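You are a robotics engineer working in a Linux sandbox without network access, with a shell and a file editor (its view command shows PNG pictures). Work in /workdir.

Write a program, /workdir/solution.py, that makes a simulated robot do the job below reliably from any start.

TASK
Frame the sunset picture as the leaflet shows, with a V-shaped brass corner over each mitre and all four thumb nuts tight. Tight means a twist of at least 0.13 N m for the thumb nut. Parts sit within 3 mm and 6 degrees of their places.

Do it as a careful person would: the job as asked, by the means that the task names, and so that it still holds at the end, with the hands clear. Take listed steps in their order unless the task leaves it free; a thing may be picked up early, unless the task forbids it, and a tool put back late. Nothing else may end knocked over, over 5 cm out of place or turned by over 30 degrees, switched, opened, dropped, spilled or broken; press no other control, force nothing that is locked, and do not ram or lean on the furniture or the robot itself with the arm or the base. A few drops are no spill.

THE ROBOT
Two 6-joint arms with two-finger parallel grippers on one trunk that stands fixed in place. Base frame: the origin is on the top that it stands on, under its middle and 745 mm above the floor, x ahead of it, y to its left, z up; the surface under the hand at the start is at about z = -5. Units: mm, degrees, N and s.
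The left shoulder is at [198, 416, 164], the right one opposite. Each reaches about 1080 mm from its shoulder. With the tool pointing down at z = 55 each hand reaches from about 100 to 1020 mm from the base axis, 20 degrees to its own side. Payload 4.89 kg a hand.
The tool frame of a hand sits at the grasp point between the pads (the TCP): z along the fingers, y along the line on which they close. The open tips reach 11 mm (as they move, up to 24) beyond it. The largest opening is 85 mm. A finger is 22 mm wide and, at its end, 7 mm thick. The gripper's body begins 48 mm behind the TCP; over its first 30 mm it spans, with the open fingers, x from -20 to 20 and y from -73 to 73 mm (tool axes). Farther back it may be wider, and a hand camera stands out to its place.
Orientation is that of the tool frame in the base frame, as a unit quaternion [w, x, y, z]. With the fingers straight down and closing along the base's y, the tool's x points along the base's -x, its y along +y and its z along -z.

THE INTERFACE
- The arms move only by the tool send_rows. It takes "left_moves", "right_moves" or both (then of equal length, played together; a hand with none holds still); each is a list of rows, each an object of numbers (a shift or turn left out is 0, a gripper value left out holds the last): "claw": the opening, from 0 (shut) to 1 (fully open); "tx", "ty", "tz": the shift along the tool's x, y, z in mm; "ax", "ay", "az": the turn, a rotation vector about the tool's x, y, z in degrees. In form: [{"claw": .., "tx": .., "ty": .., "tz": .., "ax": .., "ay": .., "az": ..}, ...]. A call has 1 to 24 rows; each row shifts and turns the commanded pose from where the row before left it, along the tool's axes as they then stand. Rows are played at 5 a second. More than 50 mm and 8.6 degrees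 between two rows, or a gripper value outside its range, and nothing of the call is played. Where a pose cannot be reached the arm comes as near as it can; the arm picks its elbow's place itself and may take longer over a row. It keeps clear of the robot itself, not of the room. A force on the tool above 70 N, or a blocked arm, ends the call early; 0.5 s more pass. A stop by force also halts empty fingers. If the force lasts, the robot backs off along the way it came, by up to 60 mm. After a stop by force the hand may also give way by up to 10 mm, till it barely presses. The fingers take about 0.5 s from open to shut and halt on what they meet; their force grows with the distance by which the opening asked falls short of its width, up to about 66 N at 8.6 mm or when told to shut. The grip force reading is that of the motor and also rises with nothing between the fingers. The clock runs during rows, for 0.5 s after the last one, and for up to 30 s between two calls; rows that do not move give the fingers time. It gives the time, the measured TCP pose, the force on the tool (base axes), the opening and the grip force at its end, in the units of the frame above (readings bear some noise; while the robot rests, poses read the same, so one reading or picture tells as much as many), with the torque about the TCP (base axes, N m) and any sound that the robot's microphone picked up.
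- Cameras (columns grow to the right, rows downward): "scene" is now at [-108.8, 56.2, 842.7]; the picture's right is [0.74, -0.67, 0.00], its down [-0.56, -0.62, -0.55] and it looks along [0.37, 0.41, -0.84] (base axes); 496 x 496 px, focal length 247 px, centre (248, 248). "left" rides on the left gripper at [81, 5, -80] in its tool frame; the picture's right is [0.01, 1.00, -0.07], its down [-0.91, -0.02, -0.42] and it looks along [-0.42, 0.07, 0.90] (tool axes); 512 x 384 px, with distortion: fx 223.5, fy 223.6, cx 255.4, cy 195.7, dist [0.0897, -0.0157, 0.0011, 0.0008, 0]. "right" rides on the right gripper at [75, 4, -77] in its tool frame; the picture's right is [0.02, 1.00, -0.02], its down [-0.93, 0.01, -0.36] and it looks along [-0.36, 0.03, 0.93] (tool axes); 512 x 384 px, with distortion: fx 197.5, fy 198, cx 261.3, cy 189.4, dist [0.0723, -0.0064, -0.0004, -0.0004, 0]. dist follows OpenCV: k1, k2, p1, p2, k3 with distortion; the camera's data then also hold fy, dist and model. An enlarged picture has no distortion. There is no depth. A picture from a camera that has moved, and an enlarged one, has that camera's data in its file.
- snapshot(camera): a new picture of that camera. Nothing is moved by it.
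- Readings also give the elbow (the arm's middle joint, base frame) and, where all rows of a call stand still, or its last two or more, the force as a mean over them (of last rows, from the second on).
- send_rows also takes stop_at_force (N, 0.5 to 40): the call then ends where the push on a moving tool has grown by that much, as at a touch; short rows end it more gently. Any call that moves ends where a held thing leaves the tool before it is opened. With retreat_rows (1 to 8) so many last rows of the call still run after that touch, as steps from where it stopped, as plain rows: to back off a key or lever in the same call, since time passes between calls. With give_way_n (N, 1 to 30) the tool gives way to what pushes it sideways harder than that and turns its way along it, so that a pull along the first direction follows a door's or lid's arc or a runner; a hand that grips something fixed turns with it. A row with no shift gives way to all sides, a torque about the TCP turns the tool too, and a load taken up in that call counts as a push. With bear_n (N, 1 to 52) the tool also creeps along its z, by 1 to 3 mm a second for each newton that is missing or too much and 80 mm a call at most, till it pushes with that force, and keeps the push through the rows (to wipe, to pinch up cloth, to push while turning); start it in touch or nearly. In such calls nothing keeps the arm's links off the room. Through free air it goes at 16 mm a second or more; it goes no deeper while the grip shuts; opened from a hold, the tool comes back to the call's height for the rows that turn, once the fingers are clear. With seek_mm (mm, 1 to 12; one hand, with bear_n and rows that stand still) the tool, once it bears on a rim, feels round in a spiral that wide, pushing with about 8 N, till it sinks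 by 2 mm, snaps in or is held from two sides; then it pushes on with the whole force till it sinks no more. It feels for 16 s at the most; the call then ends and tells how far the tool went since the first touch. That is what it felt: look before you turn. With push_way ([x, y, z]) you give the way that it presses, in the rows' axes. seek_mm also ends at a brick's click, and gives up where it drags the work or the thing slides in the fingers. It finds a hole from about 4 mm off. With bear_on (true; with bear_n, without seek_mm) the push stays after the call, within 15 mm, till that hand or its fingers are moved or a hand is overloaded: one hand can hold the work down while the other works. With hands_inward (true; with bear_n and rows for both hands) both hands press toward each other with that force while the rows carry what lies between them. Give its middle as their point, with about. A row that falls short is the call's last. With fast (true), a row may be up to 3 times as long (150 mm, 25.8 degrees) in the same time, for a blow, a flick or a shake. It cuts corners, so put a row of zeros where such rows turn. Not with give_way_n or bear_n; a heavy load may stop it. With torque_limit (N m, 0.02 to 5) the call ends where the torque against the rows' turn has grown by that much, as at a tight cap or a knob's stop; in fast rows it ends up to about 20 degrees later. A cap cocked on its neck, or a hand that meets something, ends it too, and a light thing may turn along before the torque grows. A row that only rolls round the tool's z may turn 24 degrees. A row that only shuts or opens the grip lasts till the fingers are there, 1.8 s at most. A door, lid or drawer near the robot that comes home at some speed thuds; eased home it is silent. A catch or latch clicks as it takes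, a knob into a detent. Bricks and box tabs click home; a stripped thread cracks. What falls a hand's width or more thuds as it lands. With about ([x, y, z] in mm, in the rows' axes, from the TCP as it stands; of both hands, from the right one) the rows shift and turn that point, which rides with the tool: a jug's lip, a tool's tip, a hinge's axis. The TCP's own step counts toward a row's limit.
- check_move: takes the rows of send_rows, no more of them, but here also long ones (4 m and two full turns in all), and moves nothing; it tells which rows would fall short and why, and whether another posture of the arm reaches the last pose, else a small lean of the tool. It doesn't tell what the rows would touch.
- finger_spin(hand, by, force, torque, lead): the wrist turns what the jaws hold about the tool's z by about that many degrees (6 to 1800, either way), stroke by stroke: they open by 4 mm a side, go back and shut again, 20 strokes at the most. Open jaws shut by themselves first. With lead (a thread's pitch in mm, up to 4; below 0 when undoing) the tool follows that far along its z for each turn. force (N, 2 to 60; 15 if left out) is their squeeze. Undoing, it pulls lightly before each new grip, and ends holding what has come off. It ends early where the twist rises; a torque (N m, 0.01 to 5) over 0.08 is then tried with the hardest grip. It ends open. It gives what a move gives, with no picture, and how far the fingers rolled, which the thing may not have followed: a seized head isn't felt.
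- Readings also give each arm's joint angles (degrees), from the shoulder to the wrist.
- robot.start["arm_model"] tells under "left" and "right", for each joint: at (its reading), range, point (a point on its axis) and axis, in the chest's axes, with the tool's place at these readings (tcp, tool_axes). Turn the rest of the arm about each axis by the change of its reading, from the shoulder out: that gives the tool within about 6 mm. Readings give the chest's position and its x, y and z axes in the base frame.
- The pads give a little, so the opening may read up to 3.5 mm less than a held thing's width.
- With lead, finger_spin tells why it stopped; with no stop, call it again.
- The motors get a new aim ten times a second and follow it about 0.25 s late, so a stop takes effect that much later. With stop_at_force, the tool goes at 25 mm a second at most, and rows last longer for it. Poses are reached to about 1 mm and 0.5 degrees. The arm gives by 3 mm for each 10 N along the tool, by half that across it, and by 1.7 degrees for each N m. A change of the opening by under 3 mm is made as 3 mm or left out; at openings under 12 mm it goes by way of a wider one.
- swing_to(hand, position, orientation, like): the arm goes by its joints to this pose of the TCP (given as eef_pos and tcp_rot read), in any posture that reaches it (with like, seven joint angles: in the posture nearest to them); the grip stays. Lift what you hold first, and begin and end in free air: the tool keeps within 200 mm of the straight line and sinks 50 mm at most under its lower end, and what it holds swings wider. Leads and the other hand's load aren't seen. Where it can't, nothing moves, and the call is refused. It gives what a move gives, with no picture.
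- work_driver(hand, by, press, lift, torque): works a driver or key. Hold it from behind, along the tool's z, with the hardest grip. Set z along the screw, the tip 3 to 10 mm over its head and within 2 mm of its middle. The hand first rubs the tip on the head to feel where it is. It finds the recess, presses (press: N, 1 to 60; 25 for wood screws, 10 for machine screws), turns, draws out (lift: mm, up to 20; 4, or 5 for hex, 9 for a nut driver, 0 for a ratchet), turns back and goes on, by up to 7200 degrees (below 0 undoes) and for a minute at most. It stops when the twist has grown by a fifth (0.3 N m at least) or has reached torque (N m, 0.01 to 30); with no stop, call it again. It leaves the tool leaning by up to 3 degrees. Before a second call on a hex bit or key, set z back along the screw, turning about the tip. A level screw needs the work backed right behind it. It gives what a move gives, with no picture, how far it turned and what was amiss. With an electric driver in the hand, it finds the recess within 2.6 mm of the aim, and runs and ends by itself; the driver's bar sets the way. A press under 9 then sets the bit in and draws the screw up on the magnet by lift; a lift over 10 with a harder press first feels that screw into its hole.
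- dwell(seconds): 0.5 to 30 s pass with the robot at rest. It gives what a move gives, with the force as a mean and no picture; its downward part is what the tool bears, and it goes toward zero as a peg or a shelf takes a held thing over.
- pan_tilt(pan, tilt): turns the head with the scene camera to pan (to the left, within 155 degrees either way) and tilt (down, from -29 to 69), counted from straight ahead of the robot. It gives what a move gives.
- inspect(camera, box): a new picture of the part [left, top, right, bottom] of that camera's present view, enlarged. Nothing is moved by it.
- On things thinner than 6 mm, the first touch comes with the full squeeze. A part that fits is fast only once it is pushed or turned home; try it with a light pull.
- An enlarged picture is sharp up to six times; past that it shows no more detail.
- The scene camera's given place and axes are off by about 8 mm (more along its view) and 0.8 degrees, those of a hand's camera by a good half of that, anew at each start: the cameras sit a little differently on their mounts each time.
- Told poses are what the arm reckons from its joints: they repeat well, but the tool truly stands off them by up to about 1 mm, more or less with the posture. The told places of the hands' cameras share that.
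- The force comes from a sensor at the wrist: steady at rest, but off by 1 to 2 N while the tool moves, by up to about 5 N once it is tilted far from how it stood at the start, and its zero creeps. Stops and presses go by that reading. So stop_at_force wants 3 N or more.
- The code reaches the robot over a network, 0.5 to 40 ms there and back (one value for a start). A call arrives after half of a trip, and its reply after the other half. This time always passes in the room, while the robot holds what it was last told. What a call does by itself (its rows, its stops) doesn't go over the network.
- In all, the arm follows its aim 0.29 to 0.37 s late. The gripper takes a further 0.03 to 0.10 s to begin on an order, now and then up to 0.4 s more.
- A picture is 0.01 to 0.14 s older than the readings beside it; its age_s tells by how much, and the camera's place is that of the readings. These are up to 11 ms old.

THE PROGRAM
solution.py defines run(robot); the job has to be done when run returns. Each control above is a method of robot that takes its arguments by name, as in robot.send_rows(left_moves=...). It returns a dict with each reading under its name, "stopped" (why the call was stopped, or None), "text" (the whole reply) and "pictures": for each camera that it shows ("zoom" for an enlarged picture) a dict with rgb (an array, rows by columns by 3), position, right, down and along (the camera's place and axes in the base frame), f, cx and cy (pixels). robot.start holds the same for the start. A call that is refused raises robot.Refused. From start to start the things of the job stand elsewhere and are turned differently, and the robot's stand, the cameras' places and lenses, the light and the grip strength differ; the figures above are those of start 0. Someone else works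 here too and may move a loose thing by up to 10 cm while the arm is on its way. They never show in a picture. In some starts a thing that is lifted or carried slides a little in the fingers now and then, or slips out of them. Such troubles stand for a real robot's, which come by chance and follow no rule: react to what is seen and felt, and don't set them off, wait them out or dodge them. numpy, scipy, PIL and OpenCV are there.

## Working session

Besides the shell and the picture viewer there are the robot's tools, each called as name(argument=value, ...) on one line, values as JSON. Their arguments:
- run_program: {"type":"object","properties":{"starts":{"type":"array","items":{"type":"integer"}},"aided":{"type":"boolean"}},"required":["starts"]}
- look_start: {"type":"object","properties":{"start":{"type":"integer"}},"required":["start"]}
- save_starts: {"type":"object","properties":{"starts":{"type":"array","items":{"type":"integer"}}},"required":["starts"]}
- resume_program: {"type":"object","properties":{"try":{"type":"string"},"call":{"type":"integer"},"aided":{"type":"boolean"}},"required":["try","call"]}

Start 0 reads:
time: 0.0
left_eef_pos: [207.1, 919.4, 331.1]
left_tcp_rot: [0.001, -0.001, 1.0, -0.001]
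left_force: [0.0, 0.0, 0.0]
left_wrist_torque: [0.0, 0.0, 0.0]
left_opening: 85.1
left_grip_force: 0.0
left_joint angles: [-88.5, 1.6, 0.0, 90.8, 92.3, 89.9, -88.4]
left_elbow: [67.1, 431.2, 589.1]
right_eef_pos: [382.6, 67.9, 300.7]
right_tcp_rot: [0.0, 0.0, 1.0, 0.0]
right_force: [0.0, 0.0, 0.0]
right_wrist_torque: [0.0, 0.0, 0.0]
right_opening: 85.1
right_grip_force: 0.0
right_joint angles: [43.3, 10.7, 0.0, 85.0, 95.7, 90.0, 43.3]
right_elbow: [113.1, -361.0, 581.9]
chest position: [0.1, -0.2, 163.8]
chest axes: [[1.0, 0.0002, 0.0], [-0.0002, 1.0, 0.0], [0.0, 0.0, 1.0]]
head pan, tilt: [47.7, 56.7]
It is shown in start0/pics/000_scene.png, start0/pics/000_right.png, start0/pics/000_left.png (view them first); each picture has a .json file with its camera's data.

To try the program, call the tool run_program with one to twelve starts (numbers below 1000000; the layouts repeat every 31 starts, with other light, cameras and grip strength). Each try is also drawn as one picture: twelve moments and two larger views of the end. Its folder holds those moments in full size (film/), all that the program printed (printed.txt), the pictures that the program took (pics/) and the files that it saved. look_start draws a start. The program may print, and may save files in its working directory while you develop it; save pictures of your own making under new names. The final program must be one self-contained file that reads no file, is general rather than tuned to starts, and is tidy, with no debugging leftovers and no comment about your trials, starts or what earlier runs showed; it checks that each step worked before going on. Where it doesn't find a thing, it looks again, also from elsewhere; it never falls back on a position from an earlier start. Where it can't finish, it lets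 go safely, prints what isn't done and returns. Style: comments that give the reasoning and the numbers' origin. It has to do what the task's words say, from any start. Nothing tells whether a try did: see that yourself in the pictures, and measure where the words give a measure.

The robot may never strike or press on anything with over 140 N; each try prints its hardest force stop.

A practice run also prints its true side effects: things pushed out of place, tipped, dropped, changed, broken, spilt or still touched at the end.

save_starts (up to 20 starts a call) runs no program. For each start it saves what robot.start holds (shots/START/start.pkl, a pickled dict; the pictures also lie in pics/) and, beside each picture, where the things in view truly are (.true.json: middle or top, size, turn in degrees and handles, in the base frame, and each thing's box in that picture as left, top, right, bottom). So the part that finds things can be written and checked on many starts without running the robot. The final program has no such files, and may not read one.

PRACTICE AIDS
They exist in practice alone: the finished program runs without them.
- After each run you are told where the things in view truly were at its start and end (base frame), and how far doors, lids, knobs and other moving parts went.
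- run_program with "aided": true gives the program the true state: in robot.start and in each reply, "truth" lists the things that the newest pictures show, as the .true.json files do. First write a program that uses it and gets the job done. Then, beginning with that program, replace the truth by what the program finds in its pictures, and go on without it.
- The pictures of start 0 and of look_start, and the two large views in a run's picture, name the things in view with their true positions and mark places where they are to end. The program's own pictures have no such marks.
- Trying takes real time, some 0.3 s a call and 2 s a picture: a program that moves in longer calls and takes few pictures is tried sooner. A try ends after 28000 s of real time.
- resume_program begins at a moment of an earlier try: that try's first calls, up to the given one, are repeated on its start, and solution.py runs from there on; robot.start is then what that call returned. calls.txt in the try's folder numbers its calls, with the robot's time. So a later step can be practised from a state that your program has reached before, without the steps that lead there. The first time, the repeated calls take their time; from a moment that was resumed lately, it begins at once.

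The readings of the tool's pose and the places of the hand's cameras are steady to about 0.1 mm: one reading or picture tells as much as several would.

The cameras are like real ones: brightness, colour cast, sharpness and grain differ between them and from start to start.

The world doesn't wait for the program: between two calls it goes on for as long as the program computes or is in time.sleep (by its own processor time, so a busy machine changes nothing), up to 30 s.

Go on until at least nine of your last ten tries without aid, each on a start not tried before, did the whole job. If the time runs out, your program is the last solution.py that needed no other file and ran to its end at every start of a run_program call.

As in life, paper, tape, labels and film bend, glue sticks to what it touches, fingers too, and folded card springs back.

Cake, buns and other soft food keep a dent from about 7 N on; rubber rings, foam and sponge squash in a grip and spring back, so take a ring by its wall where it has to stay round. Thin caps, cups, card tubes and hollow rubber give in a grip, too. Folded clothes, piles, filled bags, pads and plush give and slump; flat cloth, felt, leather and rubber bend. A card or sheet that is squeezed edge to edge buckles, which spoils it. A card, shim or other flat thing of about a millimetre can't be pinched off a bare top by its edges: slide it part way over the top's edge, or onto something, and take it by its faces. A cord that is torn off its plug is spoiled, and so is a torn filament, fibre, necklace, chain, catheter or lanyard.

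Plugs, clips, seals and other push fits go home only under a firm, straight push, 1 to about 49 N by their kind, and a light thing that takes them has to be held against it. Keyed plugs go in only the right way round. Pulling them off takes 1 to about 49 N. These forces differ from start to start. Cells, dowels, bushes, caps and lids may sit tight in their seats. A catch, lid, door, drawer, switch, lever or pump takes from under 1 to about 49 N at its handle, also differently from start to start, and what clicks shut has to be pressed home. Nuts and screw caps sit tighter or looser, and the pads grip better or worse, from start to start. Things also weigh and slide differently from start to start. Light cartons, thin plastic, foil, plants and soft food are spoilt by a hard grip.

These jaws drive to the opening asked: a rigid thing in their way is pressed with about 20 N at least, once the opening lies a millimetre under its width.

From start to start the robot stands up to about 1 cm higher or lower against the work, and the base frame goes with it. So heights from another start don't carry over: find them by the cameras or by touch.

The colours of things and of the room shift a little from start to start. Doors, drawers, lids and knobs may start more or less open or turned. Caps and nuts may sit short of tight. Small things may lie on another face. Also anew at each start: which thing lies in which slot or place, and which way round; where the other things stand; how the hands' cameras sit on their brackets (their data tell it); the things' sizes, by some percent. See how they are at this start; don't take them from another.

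```bash
cd /workdir; ls -laR . | head -50; cat start0/pics/*.json; nproc; free -g
```

```text
.:
total 16
drwxr-xr-x  4 agent agent 4096 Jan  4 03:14 .
drwxr-xr-x 22 root  root  4096 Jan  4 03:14 ..
drwxr-xr-x  2 agent agent 4096 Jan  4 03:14 pics
drwxr-xr-x  3 agent agent 4096 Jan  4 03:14 start0

./pics:
total 8
drwxr-xr-x 2 agent agent 4096 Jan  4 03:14 .
drwxr-xr-x 4 agent agent 4096 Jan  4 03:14 ..

./start0:
total 12
drwxr-xr-x 3 agent agent 4096 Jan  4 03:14 .
drwxr-xr-x 4 agent agent 4096 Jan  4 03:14 ..
drwxr-xr-x 2 agent agent 4096 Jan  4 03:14 pics

./start0/pics:
total 828
drwxr-xr-x 2 agent agent   4096 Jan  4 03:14 .
drwxr-xr-x 3 agent agent   4096 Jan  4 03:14 ..
-rw-r--r-- 1 agent agent    274 Jan  1  1970 000_left.json
-rw-r--r-- 1 agent agent 214808 Jan  1  1970 000_left.png
-rw-r--r-- 1 agent agent    272 Jan  1  1970 000_right.json
-rw-r--r-- 1 agent agent 254676 Jan  1  1970 000_right.png
-rw-r--r-- 1 agent agent    192 Jan  1  1970 000_scene.json
-rw-r--r-- 1 agent agent 351845 Jan  1  1970 000_scene.png
{"position": [126.1, 924.4, 410.8], "right": [-0.0132, 0.9978, 0.0641], "down": [0.9056, -0.0153, 0.4238], "along": [0.4239, 0.0636, -0.9034], "f": 223.5, "cx": 255.4, "cy": 195.7, "fy": 223.6, "dist": [0.0897, -0.0157, 0.0011, 0.0008, 0], "model": "radial", "age_s": 0.036}{"position": [305.9, 71.6, 377.8], "right": [-0.0226, 0.9995, 0.022], "down": [0.9316, 0.013, 0.3634], "along": [0.3629, 0.0287, -0.9314], "f": 197.5, "cx": 261.3, "cy": 189.4, "fy": 198.0, "dist": [0.0723, -0.0064, -0.0004, -0.0004, 0], "model": "radial", "age_s": 0.045}{"position": [-108.8, 56.2, 842.7], "right": [0.7392, -0.6735, 0.0], "down": [-0.563, -0.618, -0.5487], "along": [0.3695, 0.4056, -0.836], "f": 247.1, "cx": 248.0, "cy": 248.0, "age_s": 0.022}2
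               total        used        free      shared  buff/cache   available
Mem:               3           0           3           0           0           3
Swap:              0           0           0
```

View /workdir/start0/pics/000_scene.png

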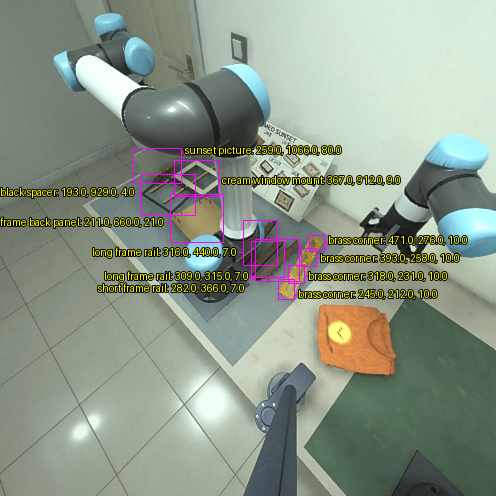

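View /workdir/start0/pics/000_right.png

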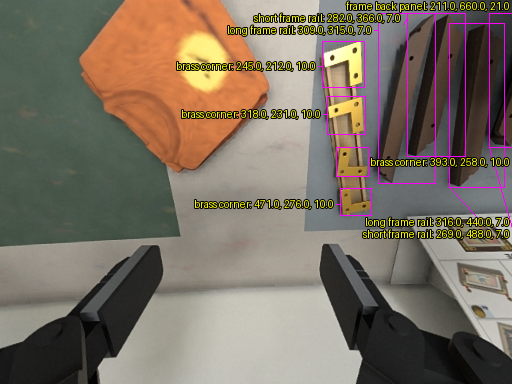

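View /workdir/start0/pics/000_left.png

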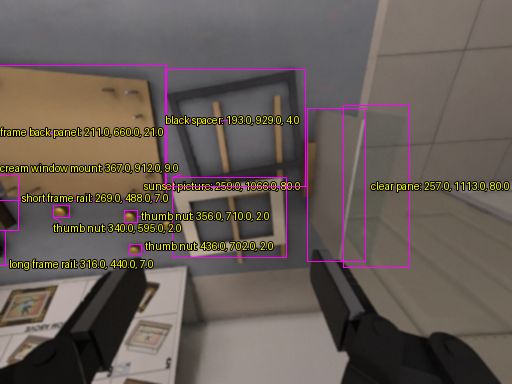

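save_starts(starts=[0,1,2,3,4,5,6,7,8,9,10,11,12,13,14,15])

```text
shots/0: start.pkl, pics/000_scene.true.json, pics/000_right.true.json, pics/000_left.true.json
shots/1: start.pkl, pics/000_scene.true.json, pics/000_right.true.json, pics/000_left.true.json
shots/2: start.pkl, pics/000_scene.true.json, pics/000_right.true.json, pics/000_left.true.json
shots/3: start.pkl, pics/000_scene.true.json, pics/000_right.true.json, pics/000_left.true.json
shots/4: start.pkl, pics/000_scene.true.json, pics/000_right.true.json, pics/000_left.true.json
shots/5: start.pkl, pics/000_scene.true.json, pics/000_right.true.json, pics/000_left.true.json
shots/6: start.pkl, pics/000_scene.true.json, pics/000_right.true.json, pics/000_left.true.json
shots/7: start.pkl, pics/000_scene.true.json, pics/000_right.true.json, pics/000_left.true.json
shots/8: start.pkl, pics/000_scene.true.json, pics/000_right.true.json, pics/000_left.true.json
shots/9: start.pkl, pics/000_scene.true.json, pics/000_right.true.json, pics/000_left.true.json
shots/10: start.pkl, pics/000_scene.true.json, pics/000_right.true.json, pics/000_left.true.json
shots/11: start.pkl, pics/000_scene.true.json, pics/000_right.true.json, pics/000_left.true.json
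shots/12: start.pkl, pics/000_scene.true.json, pics/000_right.true.json, pics/000_left.true.json
shots/13: start.pkl, pics/000_scene.true.json, pics/000_right.true.json, pics/000_left.true.json
shots/14: start.pkl, pics/000_scene.true.json, pics/000_right.true.json, pics/000_left.true.json
shots/15: start.pkl, pics/000_scene.true.json, pics/000_right.true.json, pics/000_left.true.json
```

look_start(start=1)

```text
time: 0.0
left_eef_pos: [558.6, 52.1, 315.0]
left_tcp_rot: [0.0, 0.0, 1.0, 0.0]
left_force: [0.0, 0.0, 0.0]
left_wrist_torque: [0.0, 0.0, 0.0]
left_opening: 85.2
left_grip_force: 0.0
left_joint angles: [23.9, 15.5, 0.0, 77.0, 92.4, 90.0, 23.9]
left_elbow: [161.0, 368.0, 573.8]
right_eef_pos: [503.8, -359.0, 239.6]
right_tcp_rot: [0.0, 0.0, 1.0, 0.0]
right_force: [0.0, 0.0, 0.0]
right_wrist_torque: [0.0, 0.0, 0.0]
right_opening: 85.2
right_grip_force: 0.0
right_joint angles: [-9.6, -6.8, 0.0, 112.3, 105.5, 90.0, -9.6]
right_elbow: [12.0, -404.9, 586.0]
chest position: [-0.1, -0.1, 163.8]
chest axes: [[1.0, 0.0, 0.0], [0.0, 1.0, 0.0], [0.0, 0.0, 1.0]]
head pan, tilt: [8.5, 64.2]
pictures: runs/002_start1/pics/000_scene.png, runs/002_start1/pics/000_right.png, runs/002_start1/pics/000_left.png
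```

```bash
cd /workdir; ls -R shots/0 runs; for f in shots/0/pics/*.true.json; do echo $f; python3 -c "
import json,sys
d=json.load(open('$f'))
for t in (d if isinstance(d,list) else [d]): print(t)
"; done; python3 -c "
import pickle
d=pickle.load(open('shots/0/start.pkl','rb'))
for k,v in d.items():
    if k=='pictures':
        for c,p in v.items(): print(c,{a:(b.shape if a=='rgb' else b) for a,b in p.items()})
    else: print(k,v)
"
```

```text
runs:
002_start1

runs/002_start1:
pics

runs/002_start1/pics:
000_left.json
000_left.png
000_right.json
000_right.png
000_scene.json
000_scene.png

shots/0:
pics
start.pkl

shots/0/pics:
000_left.json
000_left.png
000_left.true.json
000_right.json
000_right.png
000_right.true.json
000_scene.json
000_scene.png
000_scene.true.json
shots/0/pics/000_left.true.json
{'time_s': 0.0, 'things': [{'name': 'frame back panel', 'centre': [211.0, 660.0, 21.0], 'size': [250.0, 198.0, 51.0], 'yaw': 88.0, 'tilt': 0, 'foot_top_z': [-5.0, 46.0], 'box': [-17, 65, 166, 200]}, {'name': 'sunset picture', 'centre': [259.0, 1066.0, 80.0], 'size': [210.0, 158.0, 3.0], 'yaw': -178.0, 'tilt': 90, 'foot_top_z': [2.0, 159.0], 'box': [307, 108, 365, 261]}, {'name': 'black spacer', 'centre': [193.0, 929.0, 4.0], 'size': [210.0, 158.0, 5.0], 'yaw': -80.0, 'tilt': 5, 'foot_top_z': [-5.0, 13.0], 'box': [165, 69, 305, 186]}, {'name': 'cream window mount', 'centre': [367.0, 912.0, 9.0], 'size': [210.0, 158.0, 3.0], 'yaw': -83.0, 'tilt': 0, 'foot_top_z': [7.0, 10.0], 'box': [172, 177, 286, 257]}, {'name': 'clear pane', 'centre': [257.0, 1113.0, 80.0], 'size': [210.0, 158.0, 3.0], 'yaw': -178.0, 'tilt': 90, 'foot_top_z': [2.0, 159.0], 'box': [343, 105, 409, 267]}, {'name': 'long frame rail', 'centre': [309.0, 315.0, 7.0], 'size': [250.0, 27.0, 23.0], 'yaw': -177.0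, 'tilt': 0, 'foot_top_z': [-5.0, 18.0]}, {'name': 'short frame rail', 'centre': [282.0, 366.0, 7.0], 'size': [197.0, 27.0, 23.0], 'yaw': 6.0, 'tilt': 0, 'foot_top_z': [-5.0, 18.0]}, {'name': 'long frame rail', 'centre': [316.0, 440.0, 7.0], 'size': [250.0, 27.0, 23.0], 'yaw': 14.0, 'tilt': 0, 'foot_top_z': [-5.0, 18.0], 'box': [-16, 230, 5, 265]}, {'name': 'short frame rail', 'centre': [269.0, 488.0, 7.0], 'size': [197.0, 27.0, 23.0], 'yaw': -174.0, 'tilt': 0, 'foot_top_z': [-5.0, 18.0], 'box': [-15, 175, 18, 230]}, {'name': 'brass corner', 'centre': [245.0, 212.0, 10.0], 'size': [56.0, 56.0, 4.0], 'yaw': -75.0, 'tilt': 0, 'foot_top_z': [8.0, 12.0]}, {'name': 'brass corner', 'centre': [318.0, 231.0, 10.0], 'size': [56.0, 56.0, 4.0], 'yaw': -74.0, 'tilt': 0, 'foot_top_z': [8.0, 12.0]}, {'name': 'brass corner', 'centre': [393.0, 258.0, 10.0], 'size': [56.0, 56.0, 4.0], 'yaw': 91.0, 'tilt': 0, 'foot_top_z': [8.0, 12.0]}, {'name': 'brass corner', 'centre': [471.0, 276.0, 10.0], 'size': [56.0, 56.0, 4.0], 'yaw': 104.0, 'tilt': 0, 'foot_top_z': [8.0, 12.0]}, {'name': 'thumb nut', 'centre': [436.0, 702.0, 2.0], 'size': [20.0, 20.0, 14.0], 'yaw': 47.0, 'tilt': 0, 'foot_top_z': [-5.0, 10.0], 'box': [129, 244, 141, 254]}, {'name': 'thumb nut', 'centre': [356.0, 710.0, 2.0], 'size': [20.0, 20.0, 14.0], 'yaw': -148.0, 'tilt': 0, 'foot_top_z': [-5.0, 10.0], 'box': [124, 210, 137, 222]}, {'name': 'thumb nut', 'centre': [340.0, 595.0, 2.0], 'size': [20.0, 20.0, 14.0], 'yaw': -86.0, 'tilt': 0, 'foot_top_z': [-5.0, 10.0], 'box': [53, 205, 69, 217]}]}
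shots/0/pics/000_right.true.json
{'time_s': 0.0, 'things': [{'name': 'frame back panel', 'centre': [211.0, 660.0, 21.0], 'size': [250.0, 198.0, 51.0], 'yaw': 88.0, 'tilt': 0, 'foot_top_z': [-5.0, 46.0], 'box': [527, 94, 534, 107]}, {'name': 'sunset picture', 'centre': [259.0, 1066.0, 80.0], 'size': [210.0, 158.0, 3.0], 'yaw': -178.0, 'tilt': 90, 'foot_top_z': [2.0, 159.0]}, {'name': 'black spacer', 'centre': [193.0, 929.0, 4.0], 'size': [210.0, 158.0, 5.0], 'yaw': -80.0, 'tilt': 5, 'foot_top_z': [-5.0, 13.0]}, {'name': 'cream window mount', 'centre': [367.0, 912.0, 9.0], 'size': [210.0, 158.0, 3.0], 'yaw': -83.0, 'tilt': 0, 'foot_top_z': [7.0, 10.0]}, {'name': 'clear pane', 'centre': [257.0, 1113.0, 80.0], 'size': [210.0, 158.0, 3.0], 'yaw': -178.0, 'tilt': 90, 'foot_top_z': [2.0, 159.0]}, {'name': 'long frame rail', 'centre': [309.0, 315.0, 7.0], 'size': [250.0, 27.0, 23.0], 'yaw': -177.0, 'tilt': 0, 'foot_top_z': [-5.0, 18.0], 'box': [378, 13, 435, 183]}, {'name': 'short frame rail', 'centre': [282.0, 366.0, 7.0], 'size': [197.0, 27.0, 23.0], 'yaw': 6.0, 'tilt': 0, 'foot_top_z': [-5.0, 18.0], 'box': [407, 13, 465, 156]}, {'name': 'long frame rail', 'centre': [316.0, 440.0, 7.0], 'size': [250.0, 27.0, 23.0], 'yaw': 14.0, 'tilt': 0, 'foot_top_z': [-5.0, 18.0], 'box': [449, 23, 504, 187]}, {'name': 'short frame rail', 'centre': [269.0, 488.0, 7.0], 'size': [197.0, 27.0, 23.0], 'yaw': -174.0, 'tilt': 0, 'foot_top_z': [-5.0, 18.0], 'box': [489, 13, 539, 147]}, {'name': 'brass corner', 'centre': [245.0, 212.0, 10.0], 'size': [56.0, 56.0, 4.0], 'yaw': -75.0, 'tilt': 0, 'foot_top_z': [8.0, 12.0], 'box': [322, 41, 364, 87]}, {'name': 'brass corner', 'centre': [318.0, 231.0, 10.0], 'size': [56.0, 56.0, 4.0], 'yaw': -74.0, 'tilt': 0, 'foot_top_z': [8.0, 12.0], 'box': [327, 96, 365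, 134]}, {'name': 'brass corner', 'centre': [393.0, 258.0, 10.0], 'size': [56.0, 56.0, 4.0], 'yaw': 91.0, 'tilt': 0, 'foot_top_z': [8.0, 12.0], 'box': [336, 147, 368, 176]}, {'name': 'brass corner', 'centre': [471.0, 276.0, 10.0], 'size': [56.0, 56.0, 4.0], 'yaw': 104.0, 'tilt': 0, 'foot_top_z': [8.0, 12.0], 'box': [340, 188, 371, 215]}, {'name': 'thumb nut', 'centre': [436.0, 702.0, 2.0], 'size': [20.0, 20.0, 14.0], 'yaw': 47.0, 'tilt': 0, 'foot_top_z': [-5.0, 10.0]}, {'name': 'thumb nut', 'centre': [356.0, 710.0, 2.0], 'size': [20.0, 20.0, 14.0], 'yaw': -148.0, 'tilt': 0, 'foot_top_z': [-5.0, 10.0]}, {'name': 'thumb nut', 'centre': [340.0, 595.0, 2.0], 'size': [20.0, 20.0, 14.0], 'yaw': -86.0, 'tilt': 0, 'foot_top_z': [-5.0, 10.0]}]}
shots/0/pics/000_scene.true.json
{'time_s': 0.0, 'things': [{'name': 'frame back panel', 'centre': [211.0, 660.0, 21.0], 'size': [250.0, 198.0, 51.0], 'yaw': 88.0, 'tilt': 0, 'foot_top_z': [-5.0, 46.0], 'box': [170, 194, 223, 242]}, {'name': 'sunset picture', 'centre': [259.0, 1066.0, 80.0], 'size': [210.0, 158.0, 3.0], 'yaw': -178.0, 'tilt': 90, 'foot_top_z': [2.0, 159.0], 'box': [133, 148, 181, 183]}, {'name': 'black spacer', 'centre': [193.0, 929.0, 4.0], 'size': [210.0, 158.0, 5.0], 'yaw': -80.0, 'tilt': 5, 'foot_top_z': [-5.0, 13.0], 'box': [141, 174, 195, 215]}, {'name': 'cream window mount', 'centre': [367.0, 912.0, 9.0], 'size': [210.0, 158.0, 3.0], 'yaw': -83.0, 'tilt': 0, 'foot_top_z': [7.0, 10.0], 'box': [174, 160, 218, 196]}, {'name': 'clear pane', 'centre': [257.0, 1113.0, 80.0], 'size': [210.0, 158.0, 3.0], 'yaw': -178.0, 'tilt': 90, 'foot_top_z': [2.0, 159.0]}, {'name': 'long frame rail', 'centre': [309.0, 315.0, 7.0], 'size': [250.0, 27.0, 23.0], 'yaw': -177.0, 'tilt': 0, 'foot_top_z': [-5.0, 18.0], 'box': [255, 239, 299, 281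]}, {'name': 'short frame rail', 'centre': [282.0, 366.0, 7.0], 'size': [197.0, 27.0, 23.0], 'yaw': 6.0, 'tilt': 0, 'foot_top_z': [-5.0, 18.0], 'box': [251, 241, 284, 277]}, {'name': 'long frame rail', 'centre': [316.0, 440.0, 7.0], 'size': [250.0, 27.0, 23.0], 'yaw': 14.0, 'tilt': 0, 'foot_top_z': [-5.0, 18.0], 'box': [243, 220, 277, 265]}, {'name': 'short frame rail', 'centre': [269.0, 488.0, 7.0], 'size': [197.0, 27.0, 23.0], 'yaw': -174.0, 'tilt': 0, 'foot_top_z': [-5.0, 18.0]}, {'name': 'brass corner', 'centre': [245.0, 212.0, 10.0], 'size': [56.0, 56.0, 4.0], 'yaw': -75.0, 'tilt': 0, 'foot_top_z': [8.0, 12.0], 'box': [278, 279, 294, 299]}, {'name': 'brass corner', 'centre': [318.0, 231.0, 10.0], 'size': [56.0, 56.0, 4.0], 'yaw': -74.0, 'tilt': 0, 'foot_top_z': [8.0, 12.0], 'box': [288, 265, 304, 283]}, {'name': 'brass corner', 'centre': [393.0, 258.0, 10.0], 'size': [56.0, 56.0, 4.0], 'yaw': 91.0, 'tilt': 0, 'foot_top_z': [8.0, 12.0], 'box': [301, 248, 316, 266]}, {'name': 'brass corner', 'centre': [471.0, 276.0, 10.0], 'size': [56.0, 56.0, 4.0], 'yaw': 104.0, 'tilt': 0, 'foot_top_z': [8.0, 12.0], 'box': [309, 235, 324, 251]}, {'name': 'thumb nut', 'centre': [436.0, 702.0, 2.0], 'size': [20.0, 20.0, 14.0], 'yaw': 47.0, 'tilt': 0, 'foot_top_z': [-5.0, 10.0]}, {'name': 'thumb nut', 'centre': [356.0, 710.0, 2.0], 'size': [20.0, 20.0, 14.0], 'yaw': -148.0, 'tilt': 0, 'foot_top_z': [-5.0, 10.0]}, {'name': 'thumb nut', 'centre': [340.0, 595.0, 2.0], 'size': [20.0, 20.0, 14.0], 'yaw': -86.0, 'tilt': 0, 'foot_top_z': [-5.0, 10.0]}]}
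stopped None
text time: 0.0
left_eef_pos: [207.1, 919.4, 331.1]
left_tcp_rot: [0.001, -0.001, 1.0, -0.001]
left_force: [0.0, 0.0, 0.0]
left_wrist_torque: [0.0, 0.0, 0.0]
left_opening: 85.1
left_grip_force: 0.0
left_joint angles: [-88.5, 1.6, 0.0, 90.8, 92.3, 89.9, -88.4]
left_elbow: [67.1, 431.2, 589.1]
right_eef_pos: [382.6, 67.9, 300.7]
right_tcp_rot: [0.0, 0.0, 1.0, 0.0]
right_force: [0.0, 0.0, 0.0]
right_wrist_torque: [0.0, 0.0, 0.0]
right_opening: 85.1
right_grip_force: 0.0
right_joint angles: [43.3, 10.7, 0.0, 85.0, 95.7, 90.0, 43.3]
right_elbow: [113.1, -361.0, 581.9]
chest position: [0.1, -0.2, 163.8]
chest axes: [[1.0, 0.0002, 0.0], [-0.0002, 1.0, 0.0], [0.0, 0.0, 1.0]]
head pan, tilt: [47.7, 56.7]
time 0.0
left_eef_pos [207.1, 919.4, 331.1]
left_tcp_rot [0.001, -0.001, 1.0, -0.001]
left_force [0.0, 0.0, 0.0]
left_wrist_torque [0.0, 0.0, 0.0]
left_opening 85.1
left_grip_force 0.0
left_joint angles [-88.5, 1.6, 0.0, 90.8, 92.3, 89.9, -88.4]
left_elbow [67.1, 431.2, 589.1]
right_eef_pos [382.6, 67.9, 300.7]
right_tcp_rot [0.0, 0.0, 1.0, 0.0]
right_force [0.0, 0.0, 0.0]
right_wrist_torque [0.0, 0.0, 0.0]
right_opening 85.1
right_grip_force 0.0
right_joint angles [43.3, 10.7, 0.0, 85.0, 95.7, 90.0, 43.3]
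right_elbow [113.1, -361.0, 581.9]
chest position [0.1, -0.2, 163.8]
chest axes [[1.0, 0.0002, 0.0], [-0.0002, 1.0, 0.0], [0.0, 0.0, 1.0]]
head pan, tilt [47.7, 56.7]
scene {'position': array([-108.8,   56.2,  842.7]), 'right': array([ 0.7392, -0.6735,  0.    ]), 'down': array([-0.563 , -0.618 , -0.5487]), 'along': array([ 0.3695,  0.4056, -0.836 ]), 'f': 247.1, 'cx': 248.0, 'cy': 248.0, 'age_s': 0.022, 'rgb': (496, 496, 3)}
right {'position': array([305.9,  71.6, 377.8]), 'right': array([-0.0226,  0.9995,  0.022 ]), 'down': array([0.9316, 0.013 , 0.3634]), 'along': array([ 0.3629,  0.0287, -0.9314]), 'f': 197.5, 'cx': 261.3, 'cy': 189.4, 'fy': 198.0, 'dist': array([ 0.0723, -0.0064, -0.0004, -0.0004,  0.    ]), 'model': 'radial', 'age_s': 0.045, 'rgb': (384, 512, 3)}
left {'position': array([126.1, 924.4, 410.8]), 'right': array([-0.0132,  0.9978,  0.0641]), 'down': array([ 0.9056, -0.0153,  0.4238]), 'along': array([ 0.4239,  0.0636, -0.9034]), 'f': 223.5, 'cx': 255.4, 'cy': 195.7, 'fy': 223.6, 'dist': array([ 0.0897, -0.0157,  0.0011,  0.0008,  0.    ]), 'model': 'radial', 'age_s': 0.036, 'rgb': (384, 512, 3)}
arm_model {'left': {'at': [-88.54, 1.55, 0.0, 90.76, 92.25, 89.89, -88.44], 'range': [[-170.0, 170.0], [-95.0, 112.0], [0.0, 0.0], [2.0, 164.0], [-66.0, 273.0], [-170.0, 170.0], [-175.0, 175.0]], 'point': [[60.0, 420.0, 0.0], [198.0, 416.5, 0.0], [198.0, 416.5, 0.0], [67.3, 431.3, 424.9], [77.2, 822.9, 409.1], [204.2, 819.7, 409.1], [206.9, 919.5, 309.0]], 'axis': [[0.0, 0.0, -1.0], [-0.9997, 0.0254, 0.0], [0.0, 0.0, 0.0], [-0.9997, 0.0254, 0.0], [0.9997, -0.0254, 0.0], [0.0254, 0.9997, -0.001], [-0.002, 0.0011, 1.0]], 'slides': [False, False, False, False, False, False, False], 'tcp': [207.2, 919.4, 166.9], 'tool_axes': [[-1.0, -0.0019, -0.002], [-0.0019, 1.0,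 -0.0011], [0.002, -0.0011, -1.0]]}, 'right': {'at': [43.27, 10.72, 0.0, 84.99, 95.74, 89.96, 43.26], 'range': [[-170.0, 170.0], [-95.0, 112.0], [0.0, 0.0], [2.0, 164.0], [-66.0, 273.0], [-170.0, 170.0], [-175.0, 175.0]], 'point': [[60.0, -420.0, 0.0], [-34.6, -319.5, 0.0], [-34.6, -319.5, 0.0], [112.8, -360.7, 417.6], [396.8, -93.4, 378.6], [309.7, -0.9, 378.6], [382.5, 67.7, 278.7]], 'axis': [[0.0, 0.0, 1.0], [-0.6854, 0.7281, 0.0], [0.0, 0.0, 0.0], [-0.6854, 0.7281, 0.0], [0.6854, -0.7281, 0.0], [-0.7281, -0.6854, -0.0005], [0.0, 0.0008, -1.0]], 'slides': [False, False, False, False, False, False, False], 'tcp': [382.5, 67.9, 136.6], 'tool_axes': [[-1.0, -0.0001, 0.0], [-0.0001, 1.0, 0.0008], [0.0, 0.0008, -1.0]]}}
```

View /workdir/runs/002_start1/pics/000_scene.png

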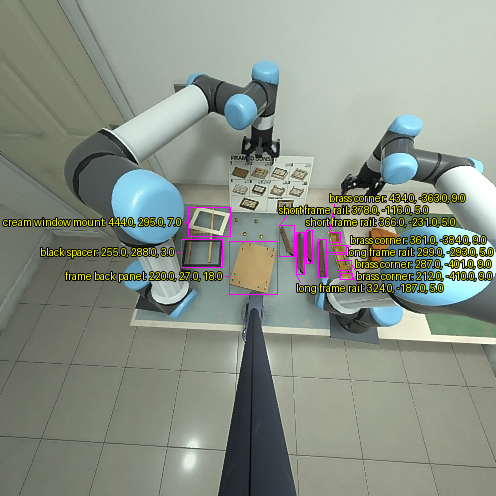

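save_starts(starts=[16,17,18,19,20,21,22,23,24,25,26,27,28,29,30,31,32,33])

```text
shots/16: start.pkl, pics/000_scene.true.json, pics/000_right.true.json, pics/000_left.true.json
shots/17: start.pkl, pics/000_scene.true.json, pics/000_right.true.json, pics/000_left.true.json
shots/18: start.pkl, pics/000_scene.true.json, pics/000_right.true.json, pics/000_left.true.json
shots/19: start.pkl, pics/000_scene.true.json, pics/000_right.true.json, pics/000_left.true.json
shots/20: start.pkl, pics/000_scene.true.json, pics/000_right.true.json, pics/000_left.true.json
shots/21: start.pkl, pics/000_scene.true.json, pics/000_right.true.json, pics/000_left.true.json
shots/22: start.pkl, pics/000_scene.true.json, pics/000_right.true.json, pics/000_left.true.json
shots/23: start.pkl, pics/000_scene.true.json, pics/000_right.true.json, pics/000_left.true.json
shots/24: start.pkl, pics/000_scene.true.json, pics/000_right.true.json, pics/000_left.true.json
shots/25: start.pkl, pics/000_scene.true.json, pics/000_right.true.json, pics/000_left.true.json
shots/26: start.pkl, pics/000_scene.true.json, pics/000_right.true.json, pics/000_left.true.json
shots/27: start.pkl, pics/000_scene.true.json, pics/000_right.true.json, pics/000_left.true.json
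shots/28: start.pkl, pics/000_scene.true.json, pics/000_right.true.json, pics/000_left.true.json
shots/29: start.pkl, pics/000_scene.true.json, pics/000_right.true.json, pics/000_left.true.json
shots/30: start.pkl, pics/000_scene.true.json, pics/000_right.true.json, pics/000_left.true.json
shots/31: start.pkl, pics/000_scene.true.json, pics/000_right.true.json, pics/000_left.true.json
shots/32: start.pkl, pics/000_scene.true.json, pics/000_right.true.json, pics/000_left.true.json
shots/33: start.pkl, pics/000_scene.true.json, pics/000_right.true.json, pics/000_left.true.json
```

```bash
cd /workdir; mkdir -p dev; python3 -c "
from PIL import Image
ims=[Image.open(f'shots/{i}/pics/000_scene.png') for i in range(16)]
M=Image.new('RGB',(496*4,496*4))
for i,im in enumerate(ims): M.paste(im,((i%4)*496,(i//4)*496))
M.save('dev/m1.png')
"; python3 -c "import numpy,scipy,cv2,PIL; print(numpy.__version__,scipy.__version__,cv2.__version__,PIL.__version__)"; python3 --version; pip list 2>/dev/null | head -50
```

```text
2.3.5 1.16.1 4.12.0 12.3.0
Python 3.13.15
```

View /workdir/dev/m1.png

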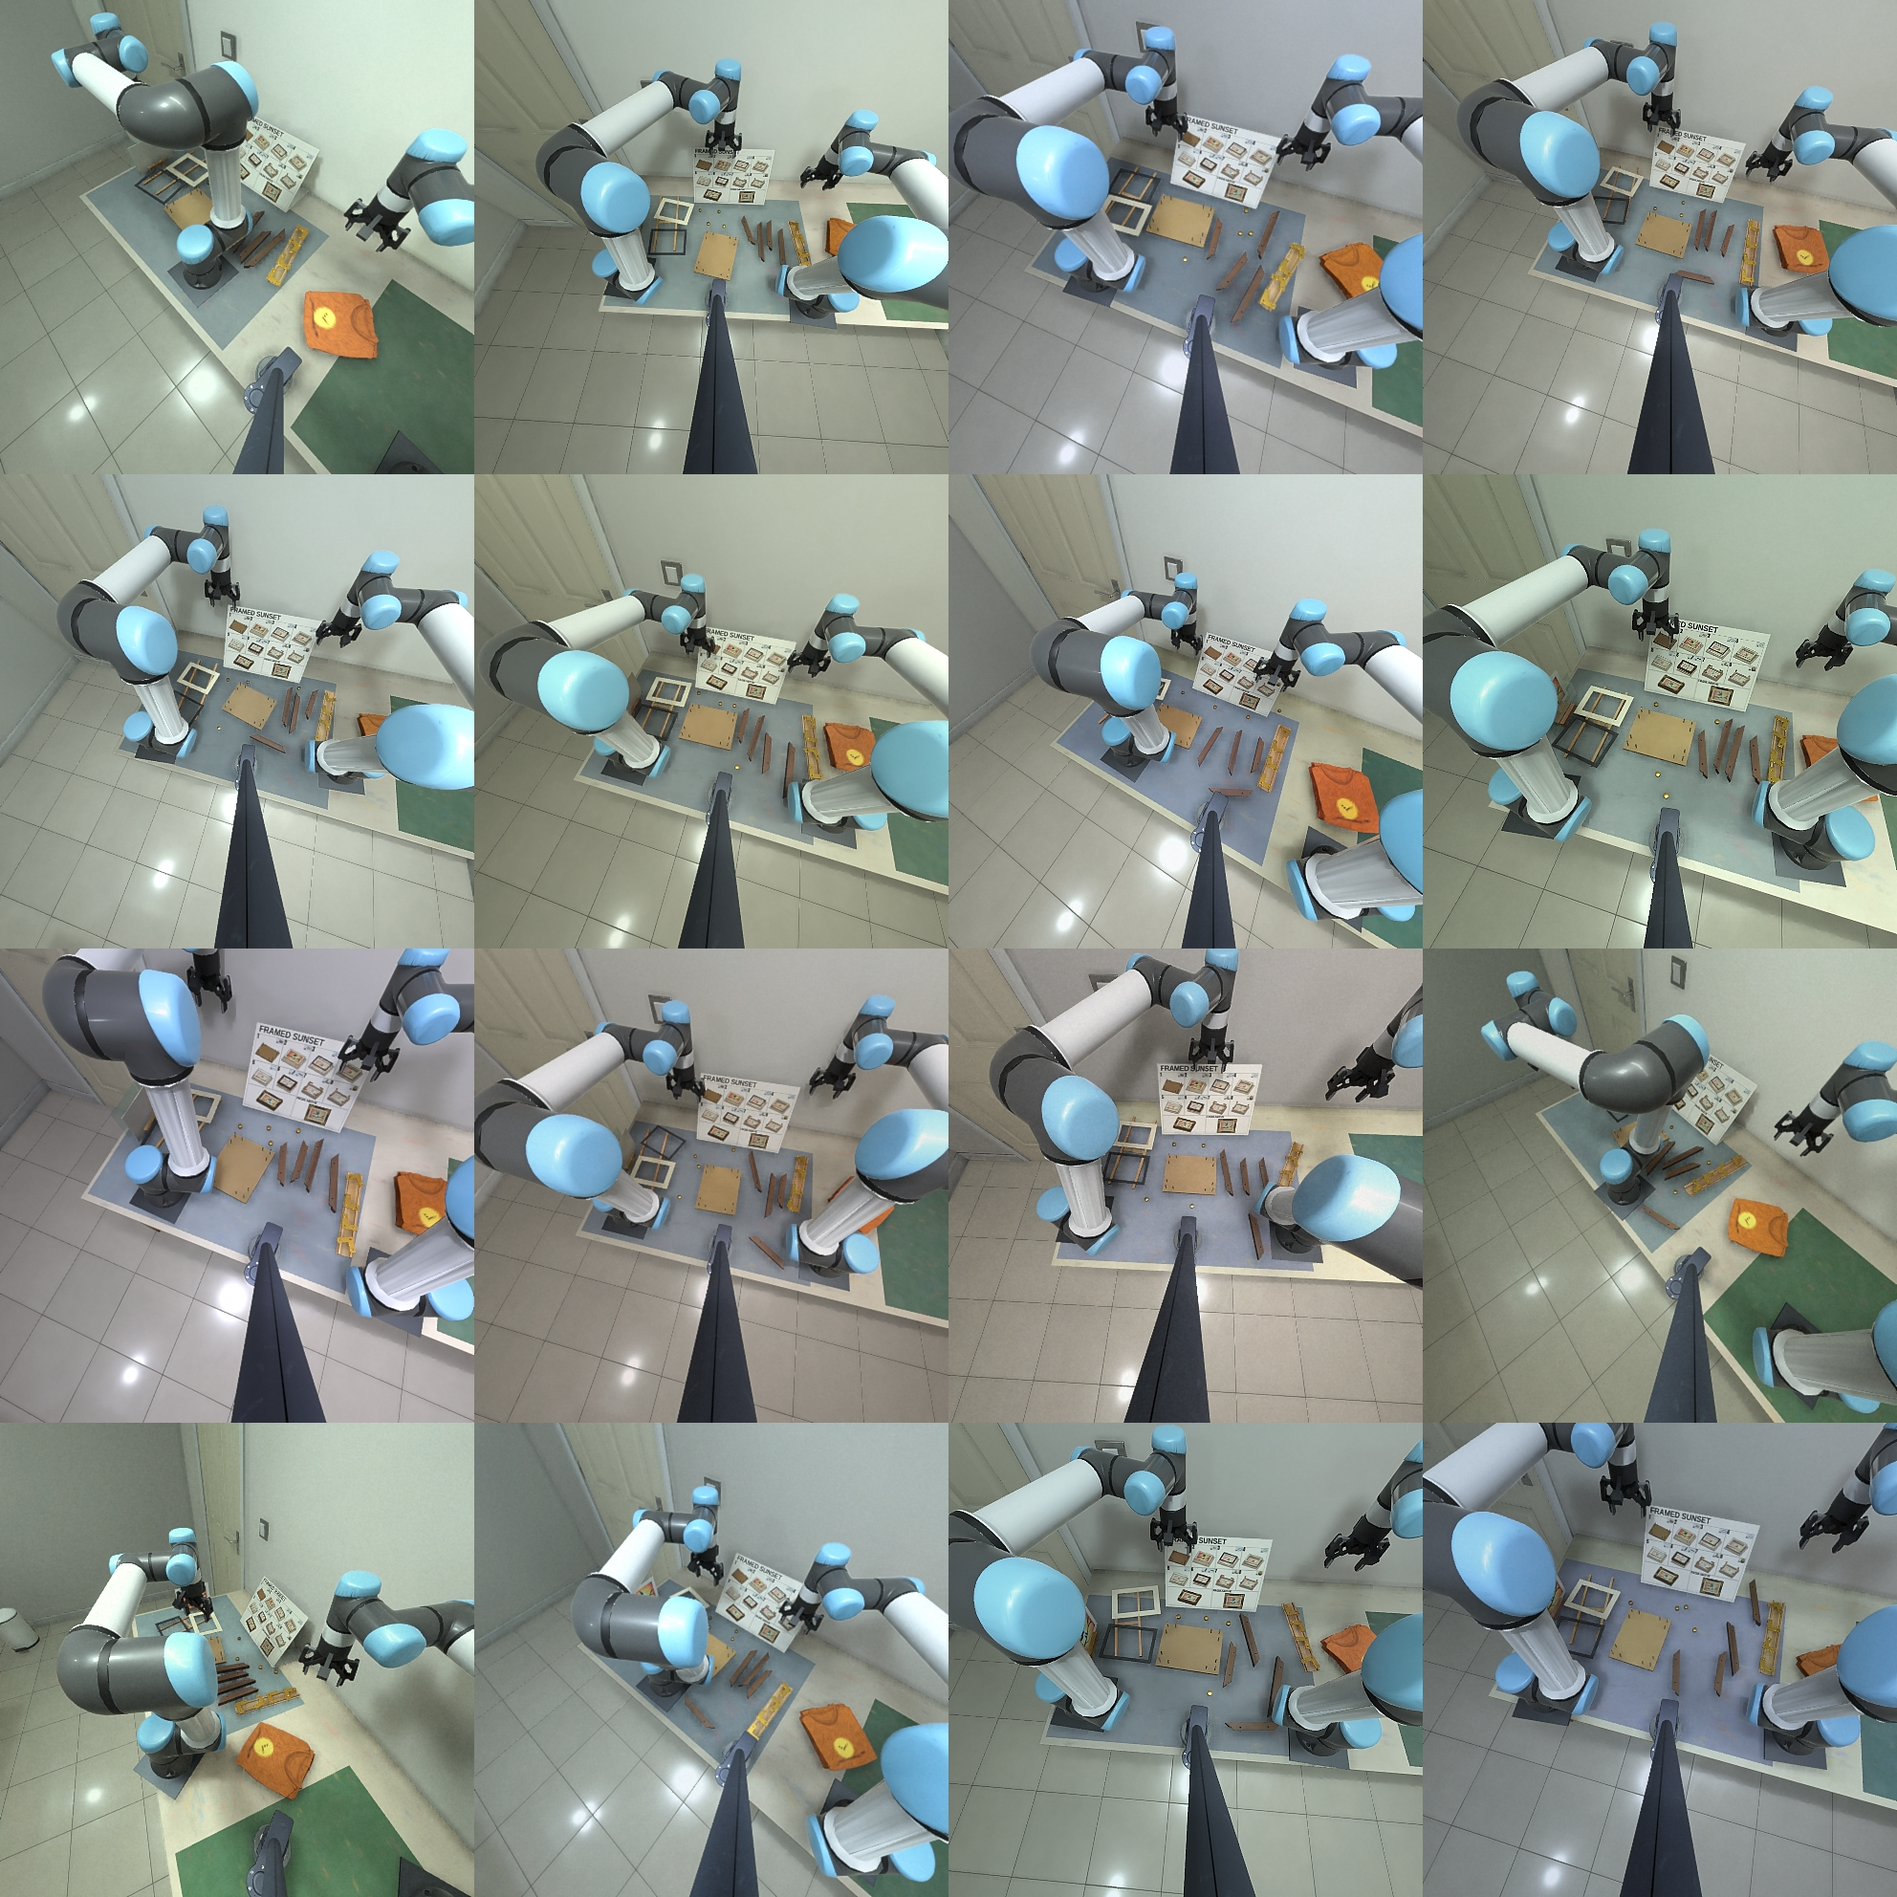

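```bash
cd /workdir; cat > dev/tab.py <<'E'
import json,pickle,sys
for i in range(34):
    d=json.load(open(f'shots/{i}/pics/000_scene.true.json'))
    s=pickle.load(open(f'shots/{i}/start.pkl','rb'))
    print('==',i,s['left_eef_pos'],s['right_eef_pos'],s['head pan, tilt'])
    out={}
    for t in d['things']:
        out.setdefault(t['name'],[]).append('(%d,%d,%d y%d t%d)'%(*t['centre'],t['yaw'],t['tilt'])+('' if t['name'] in out else str([int(v) for v in t['size']])))
    for k,v in out.items(): print('   ',k,' '.join(v))
E
python3 dev/tab.py | head -150
```

```text
== 0 [207.1, 919.4, 331.1] [382.6, 67.9, 300.7] [47.7, 56.7]
    frame back panel (211,660,21 y88 t0)
    sunset picture (259,1066,80 y-178 t90)
    black spacer (193,929,4 y-80 t5)
    cream window mount (367,912,9 y-83 t0)
    clear pane (257,1113,80 y-178 t90)
    long frame rail (309,315,7 y-177 t0) (316,440,7 y14 t0)
    short frame rail (282,366,7 y6 t0) (269,488,7 y-174 t0)
    brass corner (245,212,10 y-75 t0) (318,231,10 y-74 t0) (393,258,10 y91 t0) (471,276,10 y104 t0)
    thumb nut (436,702,2 y47 t0) (356,710,2 y-148 t0) (340,595,2 y-86 t0)
== 1 [558.6, 52.1, 315.0] [503.8, -359.0, 239.6] [8.5, 64.2]
    frame back panel (220,27,18 y-7 t0)
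    sunset picture (283,461,72 y-175 t90)
    black spacer (255,288,3 y-83 t5)
    cream window mount (444,295,7 y-96 t0)
    long frame rail (299,-293,5 y3 t0) (324,-187,5 y5 t0)
    short frame rail (366,-231,5 y1 t0) (378,-116,5 y21 t0)
    brass corner (212,-410,9 y116 t0) (287,-401,9 y-66 t0) (361,-384,9 y108 t0) (434,-363,9 y89 t0)
    thumb nut (477,47,1 y-77 t0) (388,8,1 y107 t0) (392,95,1 y150 t0) (472,153,1 y52 t0)
== 2 [551.5, 286.8, 270.4] [537.2, -161.5, 275.7] [18.1, 63.3]
    frame back panel (375,185,24 y-91 t0)
    black spacer (484,449,13 y89 t0)
    cream window mount (327,433,12 y90 t0)
    clear pane (367,583,83 y-4 t90)
    long frame rail (146,-146,10 y164 t0) (419,-176,10 y-10 t0)
    short frame rail (211,-76,10 y157 t0) (330,25,10 y-180 t0)
    brass corner (150,-219,12 y-104 t0) (219,-239,12 y88 t0) (289,-268,12 y-112 t0) (370,-297,12 y92 t0)
    thumb nut (387,-68,6 y70 t0) (400,-110,6 y-124 t0) (504,-73,6 y77 t0)
    framing leaflet (636,85,128 y-94 t0)
== 3 [573.8, 226.6, 294.1] [523.0, -202.6, 240.9] [17.4, 65.4]
    frame back panel (268,107,18 y-90 t0)
    black spacer (307,415,6 y-79 t4)
    cream window mount (497,419,7 y-95 t0)
    long frame rail (350,-46,5 y3 t0) (360,-96,5 y1 t0)
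    short frame rail (334,-182,5 y-6 t0) (113,-76,5 y-85 t0)
    brass corner (190,-298,9 y-82 t0) (269,-297,9 y-74 t0) (352,-296,9 y-77 t0) (445,-297,9 y-90 t0)
    thumb nut (471,67,1 y93 t0) (392,195,1 y-40 t0) (397,57,1 y-128 t0)
    framing leaflet (619,74,121 y-88 t0)
    corner rest (316,-299,1 y-90 t0)
== 4 [632.2, 194.4, 298.4] [491.8, -269.8, 281.3] [8.3, 67.1]
    frame back panel (298,21,23 y68 t0)
    sunset picture (345,534,77 y-6 t90)
    black spacer (226,363,12 y-112 t5)
    cream window mount (421,318,14 y-107 t0)
    clear pane (340,491,77 y-6 t90)
    long frame rail (288,-209,10 y174 t0) (322,-168,10 y-6 t0)
    short frame rail (119,-90,10 y-107 t0) (353,-288,10 y-16 t0)
    brass corner (245,-351,13 y88 t0) (325,-369,13 y-93 t0) (404,-386,13 y-78 t0)
    thumb nut (436,47,6 y-61 t0) (435,157,6 y-5 t0) (437,-227,6 y125 t0)
    framing leaflet (592,-26,136 y-96 t0)
== 5 [510.9, 231.9, 242.8] [519.3, -213.2, 240.5] [14.7, 60.1]
    frame back panel (295,126,21 y-89 t0)
    sunset picture (294,527,80 y180 t90)
    black spacer (243,396,11 y-91 t0)
    cream window mount (434,384,10 y-88 t0)
    long frame rail (181,-263,7 y178 t0) (296,-100,7 y-7 t0)
    short frame rail (341,-32,7 y-2 t0) (228,-162,7 y-178 t0)
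    brass corner (199,-371,10 y-82 t0) (275,-356,10 y116 t0) (362,-352,10 y-83 t0) (437,-345,10 y94 t0)
    thumb nut (439,29,3 y-57 t0) (468,231,3 y35 t0) (433,103,3 y117 t0)
    framing leaflet (603,43,133 y-90 t0)
== 6 [515.6, 399.5, 237.1] [474.6, 18.4, 271.5] [29.8, 57.7]Traceback (most recent call last):
  File "/workdir/dev/tab.py", line 8, in <module>
    out.setdefault(t['name'],[]).append('(%d,%d,%d y%d t%d)'%(*t['centre'],t['yaw'],t['tilt'])+('' if t['name'] in out else str([int(v) for v in t['size']])))
                                                                           ~^^^^^^^
KeyError: 'yaw'
```

```bash
cd /workdir; cat > solution.py <<'E'
import numpy as np
from PIL import Image
def run(robot):
    r=robot.pan_tilt(pan=8.5,tilt=55)
    print(r['text'])
    r=robot.snapshot(camera='scene')
    p=r['pictures']['scene']
    print({k:v for k,v in p.items() if k!='rgb'})
    r=robot.inspect(camera='scene',box=[200,180,330,290])
    print(r['text'])
    p=r['pictures']['zoom']
    print({k:v for k,v in p.items() if k!='rgb'},p['rgb'].shape)
    print(robot.start.keys())
    print(dir(robot))
E
```

```text
(no output)
```

run_program(starts=[1], aided=true)

```text
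start 1: the program ran to its end; ended at 1 s after 3 calls; force stops 0; side effects: none; picture: runs/004_start1/film.png
truly, at the start (base frame, mm): frame back panel middle [220.0, 27.0, 18.0], turned -7.0 degrees; sunset picture middle [283.0, 461.0, 72.0], turned -175.0 degrees; black spacer middle [255.0, 288.0, 3.0], turned -83.0 degrees; cream window mount middle [444.0, 295.0, 7.0], turned -96.0 degrees; long frame rail middle [299.0, -293.0, 5.0], turned 3.0 degrees; short frame rail middle [366.0, -231.0, 5.0], turned 1.0 degrees; long frame rail middle [324.0, -187.0, 5.0], turned 5.0 degrees; short frame rail middle [378.0, -116.0, 5.0], turned 21.0 degrees; brass corner middle [212.0, -410.0, 9.0], turned 116.0 degrees; brass corner middle [287.0, -401.0, 9.0], turned -66.0 degrees; brass corner middle [361.0, -384.0, 9.0], turned 108.0 degrees; brass corner middle [434.0, -363.0, 9.0], turned 89.0 degrees; thumb nut middle [477.0, 47.0, 1.0], turned -77.0 degrees; thumb nut middle [388.0, 8.0, 1.0], turned 107.0 degrees; thumb nut middle [392.0, 95.0, 1.0], turned 150.0 degrees; thumb nut middle [472.0, 153.0, 1.0], turned 52.0 degrees
truly, at the end (base frame, mm): frame back panel middle [220.0, 27.0, 18.0], turned -7.0 degrees; sunset picture middle [283.0, 461.0, 72.0], turned -175.0 degrees; black spacer middle [255.0, 288.0, 3.0], turned -83.0 degrees; cream window mount middle [444.0, 295.0, 7.0], turned -96.0 degrees; long frame rail middle [299.0, -293.0, 5.0], turned 3.0 degrees; short frame rail middle [366.0, -231.0, 5.0], turned 1.0 degrees; long frame rail middle [324.0, -187.0, 5.0], turned 5.0 degrees; short frame rail middle [378.0, -116.0, 5.0], turned 21.0 degrees; brass corner middle [212.0, -410.0, 9.0], turned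 116.0 degrees; brass corner middle [287.0, -401.0, 9.0], turned -66.0 degrees; brass corner middle [361.0, -384.0, 9.0], turned 108.0 degrees; brass corner middle [434.0, -363.0, 9.0], turned 89.0 degrees; thumb nut middle [477.0, 47.0, 1.0], turned -77.0 degrees; thumb nut middle [388.0, 8.0, 1.0], turned 107.0 degrees; thumb nut middle [392.0, 95.0, 1.0], turned 150.0 degrees; thumb nut middle [472.0, 153.0, 1.0], turned 52.0 degrees
time: 1.1
left_eef_pos: [558.6, 52.1, 315.0]
left_tcp_rot: [0.0, 0.0, 1.0, 0.0]
left_force: [-0.1, -0.1, 0.3]
left_wrist_torque: [0.01, -0.02, 0.0]
left_opening: 85.2
left_grip_force: 0.0
left_joint angles: [23.9, 15.5, 0.0, 77.0, 92.4, 90.0, 23.9]
left_elbow: [161.0, 368.0, 573.8]
right_eef_pos: [503.8, -359.0, 239.6]
right_tcp_rot: [0.0, 0.0, 1.0, 0.0]
right_force: [0.0, 0.0, -0.2]
right_wrist_torque: [-0.01, 0.0, 0.0]
right_opening: 85.2
right_grip_force: 0.1
right_joint angles: [-9.6, -6.8, 0.0, 112.3, 105.5, 90.0, -9.6]
right_elbow: [12.0, -404.9, 586.0]
chest position: [-0.1, -0.1, 163.8]
chest axes: [[1.0, 0.0, 0.0], [0.0, 1.0, 0.0], [0.0, 0.0, 1.0]]
head pan, tilt: [8.5, 55.1]
{'position': array([-82.8,  11.5, 844.9]), 'right': array([ 0.1471, -0.9891,  0.    ]), 'down': array([-0.8112, -0.1206, -0.5723]), 'along': array([ 0.566 ,  0.0842, -0.8201]), 'f': 186.8, 'cx': 248.0, 'cy': 248.0, 'age_s': 0.137}
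3.82 times; it has an f, cx and cy of its own
{'position': array([-82.8,  11.5, 844.9]), 'right': array([ 0.1471, -0.9891,  0.    ]), 'down': array([-0.8111, -0.1206, -0.5723]), 'along': array([ 0.5661,  0.0842, -0.8201]), 'f': 712.9, 'cx': 183.1, 'cy': 297.6, 'age_s': 0.11} (496, 496, 3)
dict_keys(['stopped', 'text', 'time', 'left_eef_pos', 'left_tcp_rot', 'left_force', 'left_wrist_torque', 'left_opening', 'left_grip_force', 'left_joint angles', 'left_elbow', 'right_eef_pos', 'right_tcp_rot', 'right_force', 'right_wrist_torque', 'right_opening', 'right_grip_force', 'right_joint angles', 'right_elbow', 'chest position', 'chest axes', 'head pan, tilt', 'truth', 'pictures', 'arm_model'])
['Refused', '__class__', '__copy__', '__deepcopy__', '__delattr__', '__dict__', '__dir__', '__doc__', '__eq__', '__firstlineno__', '__format__', '__ge__', '__getattr__', '__getattribute__', '__getstate__', '__gt__', '__hash__', '__init__', '__init_subclass__', '__le__', '__lt__', '__module__', '__ne__', '__new__', '__reduce__', '__reduce_ex__', '__repr__', '__setattr__', '__sizeof__', '__static_attributes__', '__str__', '__subclasshook__', '__weakref__', '_answer', '_n', 'start']
```

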